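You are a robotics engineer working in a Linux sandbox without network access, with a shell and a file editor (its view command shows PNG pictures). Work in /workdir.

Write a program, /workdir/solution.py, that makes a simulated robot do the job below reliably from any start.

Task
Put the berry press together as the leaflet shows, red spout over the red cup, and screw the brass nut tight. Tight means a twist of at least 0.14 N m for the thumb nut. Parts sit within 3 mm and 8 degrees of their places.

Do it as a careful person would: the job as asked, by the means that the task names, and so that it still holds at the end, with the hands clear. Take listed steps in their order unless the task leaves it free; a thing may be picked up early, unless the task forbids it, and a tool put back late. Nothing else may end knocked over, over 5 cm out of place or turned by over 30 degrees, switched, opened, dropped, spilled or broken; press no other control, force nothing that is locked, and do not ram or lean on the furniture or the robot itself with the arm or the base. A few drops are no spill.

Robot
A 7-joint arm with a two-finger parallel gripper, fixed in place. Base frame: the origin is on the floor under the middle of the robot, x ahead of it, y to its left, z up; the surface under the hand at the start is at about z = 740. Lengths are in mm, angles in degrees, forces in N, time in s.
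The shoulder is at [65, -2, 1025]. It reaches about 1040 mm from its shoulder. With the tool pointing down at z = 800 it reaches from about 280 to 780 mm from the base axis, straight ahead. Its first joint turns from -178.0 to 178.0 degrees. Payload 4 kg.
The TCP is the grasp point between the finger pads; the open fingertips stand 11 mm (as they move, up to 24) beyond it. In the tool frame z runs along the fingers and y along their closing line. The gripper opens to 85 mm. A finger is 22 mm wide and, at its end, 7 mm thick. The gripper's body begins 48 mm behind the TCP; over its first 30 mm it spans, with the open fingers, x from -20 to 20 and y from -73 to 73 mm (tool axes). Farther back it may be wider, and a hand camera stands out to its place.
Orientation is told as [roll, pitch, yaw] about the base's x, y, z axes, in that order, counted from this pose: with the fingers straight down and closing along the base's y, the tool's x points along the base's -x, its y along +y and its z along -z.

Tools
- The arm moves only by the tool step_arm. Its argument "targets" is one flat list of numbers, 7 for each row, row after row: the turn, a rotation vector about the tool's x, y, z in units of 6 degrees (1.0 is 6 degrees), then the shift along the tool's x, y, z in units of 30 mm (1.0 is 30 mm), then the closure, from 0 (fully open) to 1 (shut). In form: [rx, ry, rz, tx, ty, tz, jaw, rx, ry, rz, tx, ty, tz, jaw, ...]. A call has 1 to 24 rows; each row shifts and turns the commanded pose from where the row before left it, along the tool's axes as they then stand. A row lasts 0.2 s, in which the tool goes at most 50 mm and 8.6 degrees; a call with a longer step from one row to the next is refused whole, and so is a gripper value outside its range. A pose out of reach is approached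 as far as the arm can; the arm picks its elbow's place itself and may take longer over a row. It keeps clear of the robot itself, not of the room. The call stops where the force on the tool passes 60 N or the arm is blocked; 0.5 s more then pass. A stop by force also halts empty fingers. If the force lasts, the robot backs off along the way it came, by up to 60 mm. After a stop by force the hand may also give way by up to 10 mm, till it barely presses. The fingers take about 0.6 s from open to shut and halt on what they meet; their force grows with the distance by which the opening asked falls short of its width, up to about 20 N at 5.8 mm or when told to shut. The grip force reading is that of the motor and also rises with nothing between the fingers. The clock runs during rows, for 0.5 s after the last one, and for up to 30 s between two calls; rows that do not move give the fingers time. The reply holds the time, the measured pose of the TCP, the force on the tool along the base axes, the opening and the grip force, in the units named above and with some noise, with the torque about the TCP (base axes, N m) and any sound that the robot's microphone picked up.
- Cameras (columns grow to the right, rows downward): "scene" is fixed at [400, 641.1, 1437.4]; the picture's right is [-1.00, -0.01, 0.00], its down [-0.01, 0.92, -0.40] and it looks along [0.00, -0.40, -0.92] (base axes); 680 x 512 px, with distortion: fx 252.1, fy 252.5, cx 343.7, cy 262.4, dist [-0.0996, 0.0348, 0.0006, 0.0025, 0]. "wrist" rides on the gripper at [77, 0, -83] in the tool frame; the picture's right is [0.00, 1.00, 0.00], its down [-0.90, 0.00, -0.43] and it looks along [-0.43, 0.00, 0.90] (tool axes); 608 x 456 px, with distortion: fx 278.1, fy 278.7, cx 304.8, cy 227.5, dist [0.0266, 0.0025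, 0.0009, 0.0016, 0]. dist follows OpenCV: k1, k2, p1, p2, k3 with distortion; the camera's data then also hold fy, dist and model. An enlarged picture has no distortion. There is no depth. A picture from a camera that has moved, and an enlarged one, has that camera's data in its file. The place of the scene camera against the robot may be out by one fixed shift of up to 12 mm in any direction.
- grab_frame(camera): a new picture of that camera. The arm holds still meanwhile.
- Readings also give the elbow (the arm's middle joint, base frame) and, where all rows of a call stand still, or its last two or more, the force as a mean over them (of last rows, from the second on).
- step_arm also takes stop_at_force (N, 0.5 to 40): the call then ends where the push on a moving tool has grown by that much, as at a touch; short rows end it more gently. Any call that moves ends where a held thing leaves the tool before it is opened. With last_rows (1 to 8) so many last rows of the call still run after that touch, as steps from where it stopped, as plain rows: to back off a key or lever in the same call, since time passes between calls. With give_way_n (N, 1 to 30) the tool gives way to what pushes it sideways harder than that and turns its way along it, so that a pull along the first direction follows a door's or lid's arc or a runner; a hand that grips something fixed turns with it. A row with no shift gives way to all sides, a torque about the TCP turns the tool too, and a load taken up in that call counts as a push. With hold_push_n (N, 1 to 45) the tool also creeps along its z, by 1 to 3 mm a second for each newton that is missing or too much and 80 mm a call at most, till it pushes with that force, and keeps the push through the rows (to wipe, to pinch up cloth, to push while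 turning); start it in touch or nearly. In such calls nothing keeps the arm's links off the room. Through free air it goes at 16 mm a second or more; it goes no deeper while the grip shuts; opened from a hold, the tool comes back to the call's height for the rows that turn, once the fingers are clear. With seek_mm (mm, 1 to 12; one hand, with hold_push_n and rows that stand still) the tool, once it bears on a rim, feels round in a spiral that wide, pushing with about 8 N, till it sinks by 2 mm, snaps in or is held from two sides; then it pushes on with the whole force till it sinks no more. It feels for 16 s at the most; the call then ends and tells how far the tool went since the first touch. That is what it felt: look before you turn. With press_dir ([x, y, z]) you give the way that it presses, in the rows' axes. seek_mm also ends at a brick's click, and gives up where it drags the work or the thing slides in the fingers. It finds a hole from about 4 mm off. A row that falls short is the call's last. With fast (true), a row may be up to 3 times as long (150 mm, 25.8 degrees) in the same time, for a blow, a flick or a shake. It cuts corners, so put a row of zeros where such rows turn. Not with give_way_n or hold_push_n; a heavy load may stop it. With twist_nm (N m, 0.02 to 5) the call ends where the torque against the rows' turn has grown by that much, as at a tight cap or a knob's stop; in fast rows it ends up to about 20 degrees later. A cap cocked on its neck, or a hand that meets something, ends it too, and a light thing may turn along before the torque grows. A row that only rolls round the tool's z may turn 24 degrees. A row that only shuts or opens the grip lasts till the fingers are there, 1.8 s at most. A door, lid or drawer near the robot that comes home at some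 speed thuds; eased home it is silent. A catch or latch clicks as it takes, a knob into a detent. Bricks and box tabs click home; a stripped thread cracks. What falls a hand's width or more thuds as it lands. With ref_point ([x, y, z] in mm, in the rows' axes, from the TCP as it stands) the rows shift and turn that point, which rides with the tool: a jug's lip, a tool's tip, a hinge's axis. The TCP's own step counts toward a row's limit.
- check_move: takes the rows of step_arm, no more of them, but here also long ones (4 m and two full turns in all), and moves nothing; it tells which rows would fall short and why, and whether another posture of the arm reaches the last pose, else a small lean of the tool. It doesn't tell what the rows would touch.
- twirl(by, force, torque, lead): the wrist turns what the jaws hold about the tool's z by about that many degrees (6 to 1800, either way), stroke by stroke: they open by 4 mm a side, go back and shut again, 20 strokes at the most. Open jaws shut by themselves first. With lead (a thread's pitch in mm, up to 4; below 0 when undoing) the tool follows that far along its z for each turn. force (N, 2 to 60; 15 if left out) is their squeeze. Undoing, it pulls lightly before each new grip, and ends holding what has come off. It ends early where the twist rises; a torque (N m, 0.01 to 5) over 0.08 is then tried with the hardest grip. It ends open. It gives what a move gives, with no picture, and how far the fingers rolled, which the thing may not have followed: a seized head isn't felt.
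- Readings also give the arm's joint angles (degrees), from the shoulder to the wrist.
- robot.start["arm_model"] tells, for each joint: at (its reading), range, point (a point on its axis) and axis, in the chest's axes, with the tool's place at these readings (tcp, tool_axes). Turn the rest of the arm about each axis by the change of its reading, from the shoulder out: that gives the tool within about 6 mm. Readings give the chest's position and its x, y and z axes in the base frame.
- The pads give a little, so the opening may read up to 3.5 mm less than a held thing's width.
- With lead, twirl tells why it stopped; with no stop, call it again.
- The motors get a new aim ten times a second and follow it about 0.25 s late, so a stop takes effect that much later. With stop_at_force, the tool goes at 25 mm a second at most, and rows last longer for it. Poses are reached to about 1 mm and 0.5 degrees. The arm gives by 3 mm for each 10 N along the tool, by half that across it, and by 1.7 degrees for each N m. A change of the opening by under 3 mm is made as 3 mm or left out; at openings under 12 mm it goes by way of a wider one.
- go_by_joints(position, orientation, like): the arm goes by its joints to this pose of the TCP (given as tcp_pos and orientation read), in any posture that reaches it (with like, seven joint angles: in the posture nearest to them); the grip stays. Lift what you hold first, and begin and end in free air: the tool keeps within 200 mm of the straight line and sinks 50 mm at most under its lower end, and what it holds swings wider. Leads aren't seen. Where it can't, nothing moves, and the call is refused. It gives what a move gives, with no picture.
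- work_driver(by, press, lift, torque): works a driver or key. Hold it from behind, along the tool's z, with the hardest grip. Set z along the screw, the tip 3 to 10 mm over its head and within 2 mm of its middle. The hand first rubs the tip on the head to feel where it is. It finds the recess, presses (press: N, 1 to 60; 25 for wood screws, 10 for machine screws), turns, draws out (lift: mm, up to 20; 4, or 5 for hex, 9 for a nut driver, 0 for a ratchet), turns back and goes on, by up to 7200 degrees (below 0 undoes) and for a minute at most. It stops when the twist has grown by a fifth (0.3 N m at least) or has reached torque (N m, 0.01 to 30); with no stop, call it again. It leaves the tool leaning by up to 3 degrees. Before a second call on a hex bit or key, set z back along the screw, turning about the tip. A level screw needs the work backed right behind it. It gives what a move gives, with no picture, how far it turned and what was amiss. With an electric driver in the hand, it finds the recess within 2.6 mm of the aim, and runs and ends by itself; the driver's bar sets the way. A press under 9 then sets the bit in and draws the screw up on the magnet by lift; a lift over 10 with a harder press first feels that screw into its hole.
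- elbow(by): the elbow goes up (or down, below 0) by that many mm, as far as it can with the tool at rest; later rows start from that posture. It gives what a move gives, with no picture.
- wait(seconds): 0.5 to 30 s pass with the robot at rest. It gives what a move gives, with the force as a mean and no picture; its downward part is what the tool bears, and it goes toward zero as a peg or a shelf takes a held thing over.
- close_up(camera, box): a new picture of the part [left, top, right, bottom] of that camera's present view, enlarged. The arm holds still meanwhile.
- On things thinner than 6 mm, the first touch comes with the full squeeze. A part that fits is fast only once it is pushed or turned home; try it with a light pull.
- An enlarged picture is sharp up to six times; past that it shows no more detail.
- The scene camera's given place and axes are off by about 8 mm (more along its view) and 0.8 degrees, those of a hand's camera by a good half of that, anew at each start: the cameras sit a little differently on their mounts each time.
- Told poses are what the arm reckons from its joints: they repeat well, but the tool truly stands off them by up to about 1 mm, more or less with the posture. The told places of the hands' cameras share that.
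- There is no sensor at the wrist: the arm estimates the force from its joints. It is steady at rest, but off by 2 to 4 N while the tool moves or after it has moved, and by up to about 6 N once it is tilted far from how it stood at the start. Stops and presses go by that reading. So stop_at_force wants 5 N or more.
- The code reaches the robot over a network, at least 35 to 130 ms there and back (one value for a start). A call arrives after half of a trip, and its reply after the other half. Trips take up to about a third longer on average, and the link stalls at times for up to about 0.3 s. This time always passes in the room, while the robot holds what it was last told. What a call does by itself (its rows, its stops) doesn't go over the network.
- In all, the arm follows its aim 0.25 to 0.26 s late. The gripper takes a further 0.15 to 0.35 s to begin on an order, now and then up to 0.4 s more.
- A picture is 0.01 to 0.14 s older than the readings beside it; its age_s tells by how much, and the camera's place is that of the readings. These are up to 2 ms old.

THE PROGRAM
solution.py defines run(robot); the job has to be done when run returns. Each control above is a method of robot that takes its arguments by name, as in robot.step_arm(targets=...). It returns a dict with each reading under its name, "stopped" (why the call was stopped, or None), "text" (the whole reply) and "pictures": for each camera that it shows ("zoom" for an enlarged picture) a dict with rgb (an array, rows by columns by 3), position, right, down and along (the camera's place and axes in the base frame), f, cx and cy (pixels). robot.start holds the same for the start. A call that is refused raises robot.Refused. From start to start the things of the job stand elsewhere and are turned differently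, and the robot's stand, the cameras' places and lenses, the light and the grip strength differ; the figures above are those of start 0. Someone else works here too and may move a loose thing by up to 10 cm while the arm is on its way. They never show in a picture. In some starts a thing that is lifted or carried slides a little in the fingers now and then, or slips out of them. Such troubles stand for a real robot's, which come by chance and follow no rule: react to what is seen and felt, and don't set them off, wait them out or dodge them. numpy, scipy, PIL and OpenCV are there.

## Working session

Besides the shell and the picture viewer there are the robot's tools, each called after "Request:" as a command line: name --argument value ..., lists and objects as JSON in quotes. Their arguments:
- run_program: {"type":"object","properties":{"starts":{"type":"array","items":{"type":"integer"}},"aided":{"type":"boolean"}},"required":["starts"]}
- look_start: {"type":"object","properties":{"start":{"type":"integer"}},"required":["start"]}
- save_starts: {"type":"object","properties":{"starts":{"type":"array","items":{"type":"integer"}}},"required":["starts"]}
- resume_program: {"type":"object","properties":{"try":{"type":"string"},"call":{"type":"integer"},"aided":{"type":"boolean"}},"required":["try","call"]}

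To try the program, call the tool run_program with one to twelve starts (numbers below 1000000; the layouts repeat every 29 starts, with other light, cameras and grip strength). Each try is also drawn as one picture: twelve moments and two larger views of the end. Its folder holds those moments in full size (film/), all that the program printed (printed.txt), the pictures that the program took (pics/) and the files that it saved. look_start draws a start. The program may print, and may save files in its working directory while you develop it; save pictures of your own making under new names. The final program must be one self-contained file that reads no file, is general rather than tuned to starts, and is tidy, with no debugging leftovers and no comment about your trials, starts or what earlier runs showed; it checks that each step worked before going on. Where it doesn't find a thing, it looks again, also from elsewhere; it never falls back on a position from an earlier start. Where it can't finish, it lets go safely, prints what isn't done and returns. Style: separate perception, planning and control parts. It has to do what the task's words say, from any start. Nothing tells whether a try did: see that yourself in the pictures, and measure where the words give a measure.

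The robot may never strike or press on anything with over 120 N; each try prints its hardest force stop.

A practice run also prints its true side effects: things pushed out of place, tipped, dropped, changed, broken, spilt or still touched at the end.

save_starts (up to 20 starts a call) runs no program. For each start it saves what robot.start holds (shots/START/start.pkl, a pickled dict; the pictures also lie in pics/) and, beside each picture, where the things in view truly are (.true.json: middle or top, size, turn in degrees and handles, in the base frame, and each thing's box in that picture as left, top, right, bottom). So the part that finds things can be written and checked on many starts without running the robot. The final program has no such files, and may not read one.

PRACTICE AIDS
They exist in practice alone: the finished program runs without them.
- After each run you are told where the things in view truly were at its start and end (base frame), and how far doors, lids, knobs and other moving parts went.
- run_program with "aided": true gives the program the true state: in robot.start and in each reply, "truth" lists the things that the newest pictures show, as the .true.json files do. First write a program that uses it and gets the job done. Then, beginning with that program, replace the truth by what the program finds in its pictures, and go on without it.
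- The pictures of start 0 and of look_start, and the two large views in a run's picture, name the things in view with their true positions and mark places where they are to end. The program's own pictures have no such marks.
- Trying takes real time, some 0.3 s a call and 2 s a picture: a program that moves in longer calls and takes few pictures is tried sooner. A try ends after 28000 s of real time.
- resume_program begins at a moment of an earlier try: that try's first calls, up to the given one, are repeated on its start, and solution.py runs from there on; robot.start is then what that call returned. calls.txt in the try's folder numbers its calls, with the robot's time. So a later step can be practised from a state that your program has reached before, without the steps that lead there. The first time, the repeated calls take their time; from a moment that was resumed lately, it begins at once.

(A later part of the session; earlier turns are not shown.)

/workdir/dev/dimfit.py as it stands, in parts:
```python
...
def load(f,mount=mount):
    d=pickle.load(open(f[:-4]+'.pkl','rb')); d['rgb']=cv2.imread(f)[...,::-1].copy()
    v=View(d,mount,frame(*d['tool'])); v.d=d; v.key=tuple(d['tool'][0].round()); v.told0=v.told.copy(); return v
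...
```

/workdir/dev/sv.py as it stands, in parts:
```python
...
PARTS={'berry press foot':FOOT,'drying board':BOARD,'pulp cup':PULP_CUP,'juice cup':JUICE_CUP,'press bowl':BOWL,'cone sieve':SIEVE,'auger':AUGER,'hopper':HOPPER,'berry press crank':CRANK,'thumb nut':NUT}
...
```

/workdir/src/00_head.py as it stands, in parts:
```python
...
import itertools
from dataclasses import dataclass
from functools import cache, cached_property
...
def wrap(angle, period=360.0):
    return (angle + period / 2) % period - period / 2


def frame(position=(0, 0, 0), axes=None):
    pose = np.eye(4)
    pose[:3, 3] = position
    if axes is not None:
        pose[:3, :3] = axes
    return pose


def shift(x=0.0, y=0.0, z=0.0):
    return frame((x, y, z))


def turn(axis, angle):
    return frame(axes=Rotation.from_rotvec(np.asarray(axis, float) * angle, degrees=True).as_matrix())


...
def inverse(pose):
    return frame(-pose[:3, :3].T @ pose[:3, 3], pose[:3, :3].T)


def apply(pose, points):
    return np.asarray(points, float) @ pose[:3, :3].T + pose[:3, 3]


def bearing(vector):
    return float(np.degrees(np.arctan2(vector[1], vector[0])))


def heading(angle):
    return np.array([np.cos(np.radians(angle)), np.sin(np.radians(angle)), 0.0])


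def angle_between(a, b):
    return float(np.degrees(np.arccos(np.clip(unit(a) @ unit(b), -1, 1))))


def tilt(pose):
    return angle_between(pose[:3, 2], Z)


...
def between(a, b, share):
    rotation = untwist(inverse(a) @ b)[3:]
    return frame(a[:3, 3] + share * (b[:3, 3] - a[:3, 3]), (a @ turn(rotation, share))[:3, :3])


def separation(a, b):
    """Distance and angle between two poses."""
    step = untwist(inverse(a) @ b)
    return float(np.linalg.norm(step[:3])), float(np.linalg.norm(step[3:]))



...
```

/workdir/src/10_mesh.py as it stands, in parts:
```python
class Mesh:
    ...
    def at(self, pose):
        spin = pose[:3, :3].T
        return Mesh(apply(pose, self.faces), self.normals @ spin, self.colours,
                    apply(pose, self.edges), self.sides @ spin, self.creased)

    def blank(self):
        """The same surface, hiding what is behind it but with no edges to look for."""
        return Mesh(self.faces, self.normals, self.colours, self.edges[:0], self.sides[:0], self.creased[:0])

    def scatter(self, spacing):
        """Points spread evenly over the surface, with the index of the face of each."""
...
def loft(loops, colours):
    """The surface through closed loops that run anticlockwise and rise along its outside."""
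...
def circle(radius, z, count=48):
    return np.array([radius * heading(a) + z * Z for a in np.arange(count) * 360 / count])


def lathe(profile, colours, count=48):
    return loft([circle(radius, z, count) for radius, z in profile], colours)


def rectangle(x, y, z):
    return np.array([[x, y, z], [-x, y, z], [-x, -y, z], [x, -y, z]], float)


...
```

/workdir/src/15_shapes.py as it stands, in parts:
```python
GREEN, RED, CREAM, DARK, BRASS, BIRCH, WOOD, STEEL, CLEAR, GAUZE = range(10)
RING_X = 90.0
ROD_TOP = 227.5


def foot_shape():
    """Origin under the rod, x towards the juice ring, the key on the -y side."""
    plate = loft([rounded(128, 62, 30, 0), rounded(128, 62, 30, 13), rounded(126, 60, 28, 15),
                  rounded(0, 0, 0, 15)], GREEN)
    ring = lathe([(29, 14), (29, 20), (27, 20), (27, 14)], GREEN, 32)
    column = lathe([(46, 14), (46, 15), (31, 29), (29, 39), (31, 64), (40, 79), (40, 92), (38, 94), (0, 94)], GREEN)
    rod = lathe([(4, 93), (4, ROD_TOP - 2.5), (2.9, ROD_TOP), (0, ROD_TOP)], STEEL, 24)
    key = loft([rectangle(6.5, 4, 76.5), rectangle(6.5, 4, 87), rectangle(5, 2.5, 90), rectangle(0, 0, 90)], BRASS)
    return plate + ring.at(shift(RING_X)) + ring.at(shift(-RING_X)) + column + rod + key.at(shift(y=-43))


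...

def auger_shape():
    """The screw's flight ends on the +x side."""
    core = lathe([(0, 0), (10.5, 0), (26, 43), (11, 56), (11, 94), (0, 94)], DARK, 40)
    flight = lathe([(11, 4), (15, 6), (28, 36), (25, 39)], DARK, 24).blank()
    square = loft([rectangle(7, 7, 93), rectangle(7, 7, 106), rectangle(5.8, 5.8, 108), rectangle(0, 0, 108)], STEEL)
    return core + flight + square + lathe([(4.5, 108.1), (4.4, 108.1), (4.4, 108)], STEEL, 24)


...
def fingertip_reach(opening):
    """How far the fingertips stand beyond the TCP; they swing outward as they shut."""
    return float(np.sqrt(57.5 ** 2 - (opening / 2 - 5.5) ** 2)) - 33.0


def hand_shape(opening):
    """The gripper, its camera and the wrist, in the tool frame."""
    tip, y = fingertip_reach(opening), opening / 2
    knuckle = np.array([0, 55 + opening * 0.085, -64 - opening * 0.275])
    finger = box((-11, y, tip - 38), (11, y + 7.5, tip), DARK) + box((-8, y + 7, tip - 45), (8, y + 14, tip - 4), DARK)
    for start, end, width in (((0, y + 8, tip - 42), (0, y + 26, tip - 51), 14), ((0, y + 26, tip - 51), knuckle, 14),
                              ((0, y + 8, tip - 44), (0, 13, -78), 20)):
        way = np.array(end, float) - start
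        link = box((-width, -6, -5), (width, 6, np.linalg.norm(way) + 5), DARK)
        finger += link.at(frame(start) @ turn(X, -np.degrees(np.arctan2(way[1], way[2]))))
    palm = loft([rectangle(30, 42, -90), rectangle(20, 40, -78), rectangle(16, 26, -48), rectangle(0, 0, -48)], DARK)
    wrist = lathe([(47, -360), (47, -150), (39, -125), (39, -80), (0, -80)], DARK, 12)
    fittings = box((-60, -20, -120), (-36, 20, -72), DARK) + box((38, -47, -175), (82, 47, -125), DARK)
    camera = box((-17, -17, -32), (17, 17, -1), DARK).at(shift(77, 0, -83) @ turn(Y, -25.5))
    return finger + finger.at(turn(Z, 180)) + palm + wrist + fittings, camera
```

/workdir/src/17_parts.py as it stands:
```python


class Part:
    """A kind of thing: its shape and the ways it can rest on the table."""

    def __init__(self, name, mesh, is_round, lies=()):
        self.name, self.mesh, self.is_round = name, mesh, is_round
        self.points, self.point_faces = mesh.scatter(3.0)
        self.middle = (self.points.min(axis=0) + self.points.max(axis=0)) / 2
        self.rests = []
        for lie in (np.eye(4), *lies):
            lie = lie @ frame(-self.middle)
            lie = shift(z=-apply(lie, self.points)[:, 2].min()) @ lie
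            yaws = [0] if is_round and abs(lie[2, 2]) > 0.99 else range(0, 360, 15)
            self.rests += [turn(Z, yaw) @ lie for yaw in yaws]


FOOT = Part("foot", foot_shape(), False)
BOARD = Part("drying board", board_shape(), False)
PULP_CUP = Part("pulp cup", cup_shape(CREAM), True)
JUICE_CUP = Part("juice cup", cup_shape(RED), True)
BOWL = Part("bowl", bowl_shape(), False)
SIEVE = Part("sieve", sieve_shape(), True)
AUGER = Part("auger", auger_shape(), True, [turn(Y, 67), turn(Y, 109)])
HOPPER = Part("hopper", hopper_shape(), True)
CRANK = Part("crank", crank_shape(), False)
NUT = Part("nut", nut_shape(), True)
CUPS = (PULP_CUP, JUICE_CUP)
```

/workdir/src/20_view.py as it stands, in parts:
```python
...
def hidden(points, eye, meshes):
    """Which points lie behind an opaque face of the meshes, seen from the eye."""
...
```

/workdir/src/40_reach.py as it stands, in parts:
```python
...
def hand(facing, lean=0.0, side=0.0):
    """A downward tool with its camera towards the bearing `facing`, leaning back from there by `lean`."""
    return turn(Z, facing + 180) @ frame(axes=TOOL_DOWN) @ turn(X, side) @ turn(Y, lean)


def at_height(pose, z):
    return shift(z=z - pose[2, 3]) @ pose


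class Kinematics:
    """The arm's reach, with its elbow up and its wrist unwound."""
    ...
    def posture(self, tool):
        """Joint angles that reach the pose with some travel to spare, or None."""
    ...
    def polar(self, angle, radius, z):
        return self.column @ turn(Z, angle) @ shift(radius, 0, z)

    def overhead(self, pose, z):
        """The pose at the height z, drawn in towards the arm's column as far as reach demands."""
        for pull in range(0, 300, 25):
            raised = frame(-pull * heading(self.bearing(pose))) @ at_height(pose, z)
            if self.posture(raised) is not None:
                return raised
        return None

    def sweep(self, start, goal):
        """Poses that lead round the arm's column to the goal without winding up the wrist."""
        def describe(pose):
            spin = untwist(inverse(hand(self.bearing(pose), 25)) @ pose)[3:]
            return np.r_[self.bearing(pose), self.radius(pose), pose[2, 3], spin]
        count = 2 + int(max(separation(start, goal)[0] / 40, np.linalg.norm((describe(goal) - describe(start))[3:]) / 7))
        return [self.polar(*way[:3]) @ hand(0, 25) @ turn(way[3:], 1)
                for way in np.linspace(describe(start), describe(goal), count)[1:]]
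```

```bash
cd /workdir && python - <<'EOF'
import re
def sub(f,a,b):
    s=open(f).read(); assert a in s,(f,a); open(f,'w').write(s.replace(a,b))
sub('src/15_shapes.py','''    rod = lathe([(4, 93), (4, ROD_TOP - 2.5), (2.9, ROD_TOP), (0, ROD_TOP)], STEEL, 24)
''','')
sub('src/15_shapes.py','column + rod + key','column + rod_shape(93) + key')
sub('src/15_shapes.py','''def foot_shape():''','''def rod_shape(bottom):
    return lathe([(4, bottom), (4, ROD_TOP - 2.5), (2.9, ROD_TOP), (0, ROD_TOP)], STEEL, 24)


def foot_shape():''')
sub('src/15_shapes.py','''def auger_shape():
    """The screw's flight ends on the +x side."""
''','''def square_shape():
    """The auger's driving end, in the auger's frame."""
    return loft([rectangle(7, 7, 93), rectangle(7, 7, 106), rectangle(5.8, 5.8, 108), rectangle(0, 0, 108)], STEEL)


def auger_shape():
    """Only what looks the same from all sides has edges."""
''')
sub('src/15_shapes.py','''    square = loft([rectangle(7, 7, 93), rectangle(7, 7, 106), rectangle(5.8, 5.8, 108), rectangle(0, 0, 108)], STEEL)
    return core + flight + square + ''','''    return core + flight + square_shape().blank() + ''')
sub('src/17_parts.py','''CUPS = ''','''ROD = Part("rod", rod_shape(ROD_TOP - 25), True)
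SQUARE = Part("auger's square", square_shape(), False)
CUPS = ''')
sub('src/40_reach.py','''        """The pose at the height z, drawn in towards the arm's column as far as reach demands."""
        for pull in range(0, 300, 25):
            raised = frame(-pull * heading(self.bearing(pose))) @ at_height(pose, z)
            if self.posture(raised) is not None:
                return raised
        return None
''','''        """The pose raised to at least z, and drawn in towards the arm's column as far as reach demands."""
        raised = at_height(pose, max(z, pose[2, 3]))
        drawn = (frame(-pull * heading(self.bearing(pose))) @ raised for pull in range(0, 200, 25))
        return next((pose for pose in drawn if self.posture(pose) is not None), raised)
''')
sub('src/40_reach.py','''        count = 2 + int(max(separation(start, goal)[0] / 40, np.linalg.norm((describe(goal) - describe(start))[3:]) / 7))
        return [self.polar(*way[:3]) @ hand(0, 25) @ turn(way[3:], 1)
                for way in np.linspace(describe(start), describe(goal), count)[1:]]
''','''        count = 2 + int(max(separation(start, goal)[0] / 35, np.linalg.norm((describe(goal) - describe(start))[3:]) / 7))
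        return [self.overhead(self.polar(*way[:3]) @ hand(0, 25) @ turn(way[3:], 1), way[2])
                for way in np.linspace(describe(start), describe(goal), count)[1:-1]] + [goal]

    def strain(self, tool):
        """A cheap estimate of how awkward a pose is; infinite where it is out of the question."""
        turned = angle_between((tool[:3, 0] + 0.5 * tool[:3, 2]) * (1, 1, 0), heading(self.bearing(tool)))
        wrist = apply(tool, (0, 0, -310)) - self.points[1]
        stretch, aside = np.linalg.norm(wrist), np.linalg.norm(wrist[:2])
        if tool[2, 2] > 0.15 or stretch > 732 or aside < 230:
            return np.inf
        return 2 * (turned / 90) ** 2 + max(stretch - 690, 0) / 12 + max(320 - aside, 0) / 20
''')
EOF
cat > src/42_plan.py <<'EOF'


TRAVEL_HEIGHT = 320.0
BACK_OFF = 70.0
RELEASE_PLAY = 7.0


class World:
    """Where the things stand; `clutter` holds points on the unknown ones."""

    def __init__(self, table):
        self.table = table
        self.poses, self.clutter, self.vacated = {}, np.zeros((0, 3)), []

    @property
    def travel_level(self):
        return self.table + TRAVEL_HEIGHT

    def meshes(self, near, without):
        return [part.mesh.at(pose) for part, pose in self.poses.items()
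                if part not in without and np.linalg.norm((pose - near)[:2, 3]) < 260]

    def space(self, without, with_clutter=True):
        clouds = [apply(pose, part.points) for part, pose in self.poses.items() if part is not without]
        return Space(np.vstack(clouds + [self.clutter] * with_clutter), self.table)

    def on_rod(self, part):
        local = inverse(self.poses[FOOT]) @ self.poses[part]
        return np.linalg.norm(local[:2, 3]) < 8 and local[2, 3] < ROD_TOP + 2 and tilt(local) < 30


class Space:
    """Measures how far points are from the table and from a cloud of obstacles."""

    AMPLE = 14.0

    def __init__(self, cloud, table):
        self.tree, self.table, self.ceiling = cKDTree(cloud), table, cloud[:, 2].max() + self.AMPLE

    def distance(self, points):
        distances = self.tree.query(points[points[:, 2] < self.ceiling], distance_upper_bound=self.AMPLE)[0]
        return distances.min(initial=self.AMPLE)

    def clearance(self, points):
        return min(self.distance(points), 2.5 * (points[:, 2].min() - self.table))


@cache
def hand_points(opening):
    gripper, camera = hand_shape(opening)
    fine, coarse = gripper.scatter(3.5)[0], (gripper + camera).scatter(9.0)[0]
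    return np.vstack([fine[fine[:, 2] > -25], coarse[coarse[:, 2] <= -25]])


@dataclass(eq=False)
class Grip:
    """The tool's pose in the part's frame, the width it holds, and how far the jaws open on each side.

    `way` is the direction, in the tool's frame, from which the hand comes and in which it leaves."""
    tool: np.ndarray
    width: float
    play: float
    way: np.ndarray
    cost: float
    yaws: range

    def backed(self, tool, distance):
        return tool @ frame(distance * self.way)


def grips(points, width, depth, leans, plays=(10,), side=0, from_above=False, cost=0, yaws=range(0, 360, 15)):
    """Grips whose fingertips go `depth` past a point; the first lean and play are preferred."""
    found = []
    for point, lean, play in itertools.product(points, leans, plays):
        tool = frame(point) @ hand(0, lean, -side * np.sign(point[1])) @ shift(z=depth - fingertip_reach(width))
        found.append(Grip(tool, width, play, tool[2, :3] if from_above else -Z,
                          cost + abs(lean - leans[0]) / 10 + (plays[0] - play) / 2, yaws))
    return found


CUP_GRIPS = grips([(0, 0, 46)], 55.5, 10, (20, 5, 35, 50, 70, 90), (10, 5))
GRIPS = {
    PULP_CUP: CUP_GRIPS,
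    JUICE_CUP: CUP_GRIPS,
    BOWL: grips([(0, 44.8, 56), (0, -44.8, 56)], 4, 8, (40, 30, 50, 60), from_above=True),
    SIEVE: grips([(0, 40.6, 60), (0, -40.6, 60)], 4, 7, (40, 30, 50, 20), (9,), from_above=True),
    AUGER: grips([(0, 0, 80)], 22, 9, (25, 10, 40, 55, 70, 82, 95, -20, -45), (12, 6)),
    HOPPER: grips([(0, 55, 30.6), (0, -55, 30.6)], 4, 17, (0, 15, -15, 30), (9,), side=37),
    CRANK: grips([(0, 0, 10)], 26, 5.5, (0, 10, -10), (10, 5), yaws=range(0, 360, 180))
    + grips([(0, 0, 11)], 26, 4.5, (20, -20, 30, -30), (10, 5), cost=2, yaws=range(0, 360, 180))
    + grips([(0, 0, 12)], 26, 3, (0, 10, 20, -10, -20), (10, 5), cost=3, yaws=range(90, 360, 180)),
    NUT: grips([(0, 0, 11.5)], 29, 5, (8, 0, 18, -15), (10, 5))
    + grips([(0, 0, 12.5)], 29, 4, (30, 45, 60, 75, -30, -45), (10, 5), cost=2.5),
}


@dataclass(eq=False)
class Seat:
    """A place to put a part. The way down begins `entry` above it and may catch `gate` above it."""
    pose: np.ndarray
    entry: float
    gate: float = 0.0
    cost: float = 0.0


@dataclass(eq=False)
class Plan:
    """A way to move a part: `held` is its pose in the tool's frame, `drop` its height at release."""
    cost: float
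    grip: Grip
    held: np.ndarray
    seat: Seat
    drop: float


class Planner:
    """Chooses a grip that suits both the place where a part is and the place where it goes."""

    def __init__(self, reach, world, part, with_clutter=True):
        self.reach, self.world, self.part = reach, world, part
        self.space = world.space(part, with_clutter)
        self.own_space = Space(part.points, -np.inf)
        self.known = {}

    def hazard(self, tool, grip, play, rise):
        """The cost of coming to the tool pose with open jaws and of rising from it with shut ones."""
        key = (grip.width, play, round(rise), *tool[:3].round(1).ravel())
        if key not in self.known:
            self.known[key] = self.weigh_hazard(tool, grip, play, rise)
        return self.known[key]

    def weigh_hazard(self, tool, grip, play, rise):
        opened, shut = hand_points(grip.width + 2 * play), hand_points(grip.width)
        gap = min(self.space.clearance(apply(tool, points)) for points in (opened, shut))
        back = grip.backed(tool, BACK_OFF)
        if gap < 3 or any(self.reach.posture(pose) is None for pose in (tool, back, shift(z=rise + 8) @ tool)):
            return np.inf
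        above = self.reach.overhead(back, self.world.travel_level)
        way_in = [between(tool, back, share) for share in (0.2, 0.4, 0.7, 1)] + [between(back, above, k / 6) for k in range(1, 6)]
        gap = min([gap] + [self.space.clearance(apply(pose, opened)) for pose in way_in]
                  + [self.space.clearance(apply(shift(z=z) @ tool, shut)) for z in np.arange(12, rise, 20)])
        return np.inf if gap < 3 or self.reach.posture(above) is None else max(11 - gap, 0) ** 2 / 8

    def holds(self, grip):
        """The tool's poses round the part, by yaw, in which the open hand comes in clear of the part itself."""
        opened = hand_points(grip.width + 2 * grip.play)
        tools = {yaw: turn(Z, yaw) @ grip.tool for yaw in grip.yaws}
        return {yaw: tool for yaw, tool in tools.items()
                if all(self.own_space.distance(apply(grip.backed(tool, back), opened)) > 2 for back in (0, 15))}

    def options(self, pose, seats):
        """Every grip with every seat, the least awkward first."""
        found = []
        for grip in GRIPS[self.part]:
            holds = self.holds(grip)
            takes = {yaw: self.reach.strain(pose @ tool) for yaw, tool in holds.items()}
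            for seat in seats:
                puts = {yaw: self.reach.strain(seat.pose @ tool) for yaw, tool in holds.items()}
                free = self.part.is_round and tilt(seat.pose) < 1
                for take, put in itertools.product(holds, holds) if free else zip(holds, holds):
                    found.append((grip.cost + seat.cost + takes[take] + puts[put], grip, take, put, seat))
        return sorted((option for option in found if option[0] < np.inf), key=lambda option: option[0])

    def transfer(self, pose, seats, failed=()):
        """The best plan from the pose to one of the seats, unlike the `failed` tool poses; None if there is none."""
        best = Plan(np.inf, *[None] * 4)
        for cost, grip, take, put, seat in self.options(pose, seats):
            if cost >= best.cost:
                break
            held = inverse(turn(Z, take) @ grip.tool)
            seat = replace(seat, pose=seat.pose @ turn(Z, put - take))
            source, target = pose @ inverse(held), seat.pose @ inverse(held)
            cost += sum(4 for other in failed for tool in (source, target)
                        if np.all(np.less(separation(tool, other), (150, 20))))
            cost += self.hazard(source, grip, grip.play, 50)
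            for drop in (0, 4, 8, 14):
                total = cost + drop / 3
                if total < best.cost:
                    total += self.hazard(shift(z=drop) @ target, grip, RELEASE_PLAY, seat.entry - drop)
                if total < best.cost:
                    best = Plan(total, grip, held, seat, drop)
        return best if best.grip else None

    def route(self, start, goal, load):
        """The lowest clear way between two tool poses for the hand and the `load` points that it carries."""
        for height in range(70, 320, 40):
            ends = [self.reach.overhead(pose, self.world.table + height + pose[2, 3] - apply(pose, load)[:, 2].min())
                    for pose in (start, goal)]
            way = self.reach.sweep(*ends)
            if all(self.space.clearance(apply(shift(z=-sag) @ pose, load)) >= Space.AMPLE for pose in way for sag in (0, 14)):
                break
        return [ends[0], *way, goal]
EOF
sed -i 's/^from dataclasses import dataclass/from dataclasses import dataclass, replace/' src/00_head.py
cat > src/44_seats.py <<'EOF'


PLACES = {PULP_CUP: (-RING_X, 0, 16), JUICE_CUP: (RING_X, 0, 16), BOWL: (0, 0, 84), SIEVE: (0, 0, 100),
          AUGER: (0, 0, 104), HOPPER: (0, 0, 161), CRANK: (0, 0, 198), NUT: (0, 0, 222)}
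GATES = {PULP_CUP: 20, JUICE_CUP: 20, BOWL: ROD_TOP - 12, SIEVE: ROD_TOP, AUGER: ROD_TOP, HOPPER: 198, CRANK: 212, NUT: ROD_TOP}
KEY_HEIGHT = 6.0
NUT_HOME, THREAD_PITCH = 214.5, 1.25


def place_of(world, part):
    return world.poses[FOOT] @ frame(PLACES[part])


def is_seated(world, part):
    error = inverse(place_of(world, part)) @ world.poses[part]
    low = NUT_HOME - PLACES[NUT][2] - 2 if part is NUT else -3.5
    turned = abs(bearing(error[:3, 0])) if part is BOWL else 0
    return np.linalg.norm(error[:2, 3]) < 3.3 and low < error[2, 3] < 2.8 and max(tilt(error), turned) < 7


def seats_for(world, part):
    """Where the part may be put next. The bowl may first rest on the key, to be turned home from there."""
    place, height = place_of(world, part), PLACES[part][2]
    entry, gate = 30 if part in CUPS else ROD_TOP + 12 - height, GATES[part] - height
    if world.on_rod(part):
        entry = (world.poses[part] - place)[2, 3] + 8
    seats = [Seat(place, entry, gate)]
    if part is BOWL:
        seats += [Seat(place @ shift(z=KEY_HEIGHT) @ turn(Z, yaw), entry - KEY_HEIGHT, gate - KEY_HEIGHT, 8 + abs(yaw) / 15)
                  for yaw in (-135, -90, -45, 45, 90, 135)]
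    if part is CRANK:
        yaws = wrap(bearing((inverse(place) @ world.poses[SQUARE])[:3, 0]) + np.arange(0, 360, 90))
        seats = [Seat(place @ turn(Z, yaw), entry, gate, abs(yaw) / 60) for yaw in yaws]
    return seats


def table_seats(world, part):
    """Free places on the table where the part can rest on its way, upright if possible."""
    space, seats = world.space(part), []
    for spot, rest in itertools.product(world.vacated[-4:], part.rests[:1] + part.rests[1::2]):
        pose = frame((*spot[:2], world.table)) @ rest
        if space.distance(apply(pose, part.points)) > 10:
            seats.append(Seat(pose, 30, cost=tilt(pose) / 10))
    return seats


def choose_plan(reach, world, part, failed):
    """A direct plan if there is one, else one that shifts the part to a better pose on the table."""
    for with_clutter, seats in itertools.product((True, False), (seats_for, table_seats)):
        plan = Planner(reach, world, part, with_clutter).transfer(world.poses[part], seats(world, part), failed)
        if plan:
            return plan
    return None


def viewpoint(point, facing, lean, z):
    """The tool's pose at the height z from which its camera looks at the point, past the fingers."""
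    tool = hand(facing, lean)
    eye, sight = apply(tool, CAMERA), (tool @ turn(Y, -13.5))[:3, 2]
    return frame(point - eye - sight * (point[2] - z - eye[2]) / sight[2]) @ tool


def viewpoints(reach, world, part, pose, count=2):
    """Tool poses at the travel level that show a part from well different sides."""
    middle, points = apply(pose, part.middle), apply(pose, part.points[::len(part.points) // 60 + 1])
    screens, space, rated, chosen = world.meshes(pose, [part]), Space(world.clutter, -np.inf), [], []
    for facing, lean in itertools.product(range(-90, 91, 30), (0, 20, 32, 44)):
        tool = viewpoint(middle, reach.bearing(pose) + facing, lean, world.travel_level)
        eye = apply(tool, CAMERA)
        if reach.strain(tool) < np.inf and reach.posture(tool) is not None:
            blocked = hidden(points, eye, screens).mean() + (space.distance(np.linspace(middle, eye, 25)[2:]) < 8)
            rated.append((reach.strain(tool) + 8 * blocked + abs(lean - 38) / 20, tool, eye - middle))
    for _ in range(count):
        chosen.append(min(rated, key=lambda option: option[0] + sum(
            max(38 - angle_between(option[2], other[2]), 0) / 3 for other in chosen)))
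    return [option[1] for option in chosen]


def sighting_pose(reach, tool, screens, target):
    """A pose near `tool` from which the camera looks steeply at the target, past the `screens` that ride with it."""
    rated = []
    for radius, angle in itertools.product(range(0, 140, 15), range(0, 360, 20)):
        pose = frame(radius * heading(angle)) @ tool
        own = apply(inverse(pose), target + np.vstack([circle(16, 0, 12), circle(8, 0, 6)]))
        off_axis = angle_between(own.mean(axis=0) - CAMERA, turn(Y, -25.5)[:3, 2])
        if off_axis < 32 and not hidden(own, CAMERA, screens).any():
            rated.append((angle_between(apply(pose, CAMERA) - target, Z) + radius / 10 + reach.strain(pose), pose))
    rated.sort(key=lambda option: option[0])
    return next((pose for _, pose in rated if reach.posture(pose) is not None), None)


STROKE = np.linspace(45, -45, 12)


def nut_hold(centre, facing, lean):
    return frame(centre) @ hand(facing, lean) @ shift(z=4 - fingertip_reach(29))


def screwing_stance(reach, world, centre):
    """The facing and the least lean with which the hand can make whole strokes round the nut."""
    planner, grip = Planner(reach, world, NUT, False), GRIPS[NUT][0]
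    for lean, aside in itertools.product((0, 6, 12, 18, 24, 30), (0, -15, 15)):
        facing = reach.bearing(frame(centre)) + aside
        if all(planner.hazard(nut_hold(centre, facing + angle, lean), grip, RELEASE_PLAY, 10) < 6 for angle in STROKE[[0, 5, -1]]):
            return facing, lean
    return None
EOF
python - <<'EOF'
def sub(f,a,b):
    s=open(f).read(); assert a in s,(f,a); open(f,'w').write(s.replace(a,b))
sub('/workdir/src/15_shapes.py','ROD_TOP = 227.5\n','ROD_TOP = 227.5\nCAMERA = np.array([77.0, 0, -83])\n')
sub('/workdir/src/15_shapes.py','shift(77, 0, -83) @ turn','frame(CAMERA) @ turn')
EOF
cat > dev/p1.py <<'EOF'
exec(open('/workdir/dev/sv.py').read())
for s in map(int,sys.argv[1:]):
    W,C=pickle.load(open(f'/workdir/dev/world{s}.pkl','rb')); K=Kinematics(pickle.load(open(f'/workdir/shots/{s}/start.pkl','rb')))
    w=World(740); w.poses={p:shift(z=max(0,740-apply(W[p.name],p.points)[:,2].min()))@W[p.name] for p in PARTS.values()}; L=apply(inverse(w.poses[FOOT]),C); w.clutter=C[(np.abs(L[:,0])>160)|(np.abs(L[:,1])>90)]; o=[]; t0=time.time()
    for p in PLACES:
        if p is CRANK: w.poses[SQUARE]=w.poses[AUGER]
        t=time.time(); pl=choose_plan(K,w,p,[])
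        if pl is None: o.append(f'{p.name[:5]} NONE({time.time()-t:.0f}s)'); w.poses[p]=place_of(w,p); continue
        f=lambda T:f"{wrap(bearing(T[:3,0])-K.bearing(T)):.0f}/{180-tilt(T):.0f}"
        o.append(f"{p.name[:5]} c{pl.cost:.0f} {f(w.poses[p]@inverse(pl.held))}>{f(pl.seat.pose@inverse(pl.held))}"+(f" d{pl.drop}" if pl.drop else '')+(f" S{pl.seat.cost:.0f}" if pl.seat.cost>.7 else '')+(' n' if pl.grip.play<7 else ''))
        w.poses[p]=pl.seat.pose if p is not BOWL else place_of(w,p)
    print(s,round(time.time()-t0),' | '.join(o),screwing_stance(K,w,apply(w.poses[FOOT],(0,0,233)))[1],flush=True)
EOF
(python dev/p1.py 0 1 2 3 4 5 & python dev/p1.py 6 7 8 9 11 12; wait) | sort -n
```

```text
0 7 pulp  c1 -37/20>-41/20 | juice c1 -41/20>35/20 | bowl c0 24/40>-37/40 | sieve c5 26/40>-15/40 d14 | auger c2 27/25>-3/25 | hoppe c0 41/37>22/37 | crank c8 17/10>27/10 S1 | nut c0 -4/8>-3/8 6
1 6 pulp  c0 3/20>-44/20 | juice c0 23/20>32/20 | bowl c1 36/40>-40/40 | sieve c5 29/40>12/40 d14 | auger c2 -22/25>-6/25 | hoppe c1 -59/37>-16/37 | crank c8 -2/10>-6/10 S2 | nut c0 0/8>-6/8 12
2 6 pulp  c6 -46/50>-51/50 | juice c1 -53/20>27/20 | bowl c3 73/40>-88/40 | sieve c5 24/40>22/40 d14 | auger c2 -43/25>3/25 | hoppe c0 -13/37>-6/37 | crank c6 70/0>3/0 S1 | nut c0 -7/8>3/8 0
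3 5 pulp  c1 -22/20>-48/20 | juice c0 -35/20>28/20 | bowl c1 34/40>-44/40 | sieve c5 28/40>-14/40 d14 | auger c3 50/25>5/25 | hoppe c0 -57/37>-5/37 | crank c6 2/0>4/0 S1 | nut c1 -48/8>4/8 6
4 5 pulp  c1 -7/20>-49/20 | juice c0 -24/20>26/20 | bowl c0 -21/40>31/40 | sieve c5 -26/40>7/40 d14 | auger c2 35/25>3/25 | hoppe c0 44/37>29/37 | crank c8 -50/20>-27/20 S1 | nut c2 44/18>3/18 18
5 8 pulp  c1 21/20>-59/20 | juice c0 -34/20>16/20 | bowl c0 28/40>20/40 | sieve c5 -4/40>-19/40 d14 | auger c2 -26/25>8/25 | hoppe c0 46/37>18/37 | crank c8 -9/10>53/10 | nut c7 34/8>-7/8 6
6 9 pulp  c1 -2/20>-49/20 | juice c1 36/20>28/20 | bowl c15 34/40>63/40 S14 | sieve c5 9/40>-15/40 d14 | auger c11 -177/65>-11/55 | hoppe c0 -36/37>-5/37 | crank c5 -18/0>4/0 S2 | nut c9 -92/8>4/8 0
7 6 pulp  c1 -6/20>-47/20 | juice c1 -37/20>29/20 | bowl c13 63/40>-71/40 S11 | sieve c5 40/40>-21/40 d14 | auger c2 37/25>-9/25 | hoppe c0 -43/37>-19/37 | crank c8 111/0>-69/0 | nut c0 -6/8>6/8 0
8 6 pulp  c1 16/20>-45/20 | juice c1 36/20>31/20 | bowl c0 -29/40>-26/40 | sieve c5 -1/40>12/40 d14 | auger c16 -57/14>127/95 d14 | hoppe c0 -10/37>-17/37 | crank c9 47/20>-52/20 S1 | nut c0 -4/8>-7/8 12
9 6 pulp  c0 -31/20>18/20 | juice c2 5/5>31/5 | bowl c2 -60/40>52/40 | sieve c5 28/40>13/40 d14 | auger c3 -55/25>-6/25 | hoppe c0 -35/37>-15/37 | crank c5 -42/0>9/0 S1 | nut c1 -60/8>-6/8 0
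11 6 pulp  c1 0/20>-47/20 | juice c0 -31/20>27/20 | bowl c0 -30/40>-14/40 | sieve c5 -10/40>-7/40 d14 | auger c2 -28/25>5/25 | hoppe c0 35/37>31/37 | crank c9 56/20>5/20 S2 | nut c2 44/18>5/18 18
12 6 pulp  c1 -4/20>-63/20 | juice c0 35/20>12/20 | bowl c2 -15/40>79/40 | sieve c5 22/40>-23/40 d14 | auger c3 -49/25>4/25 | hoppe c0 29/37>30/37 | crank c10 89/10>19/10 S1 | nut c0 3/8>4/8 6
```

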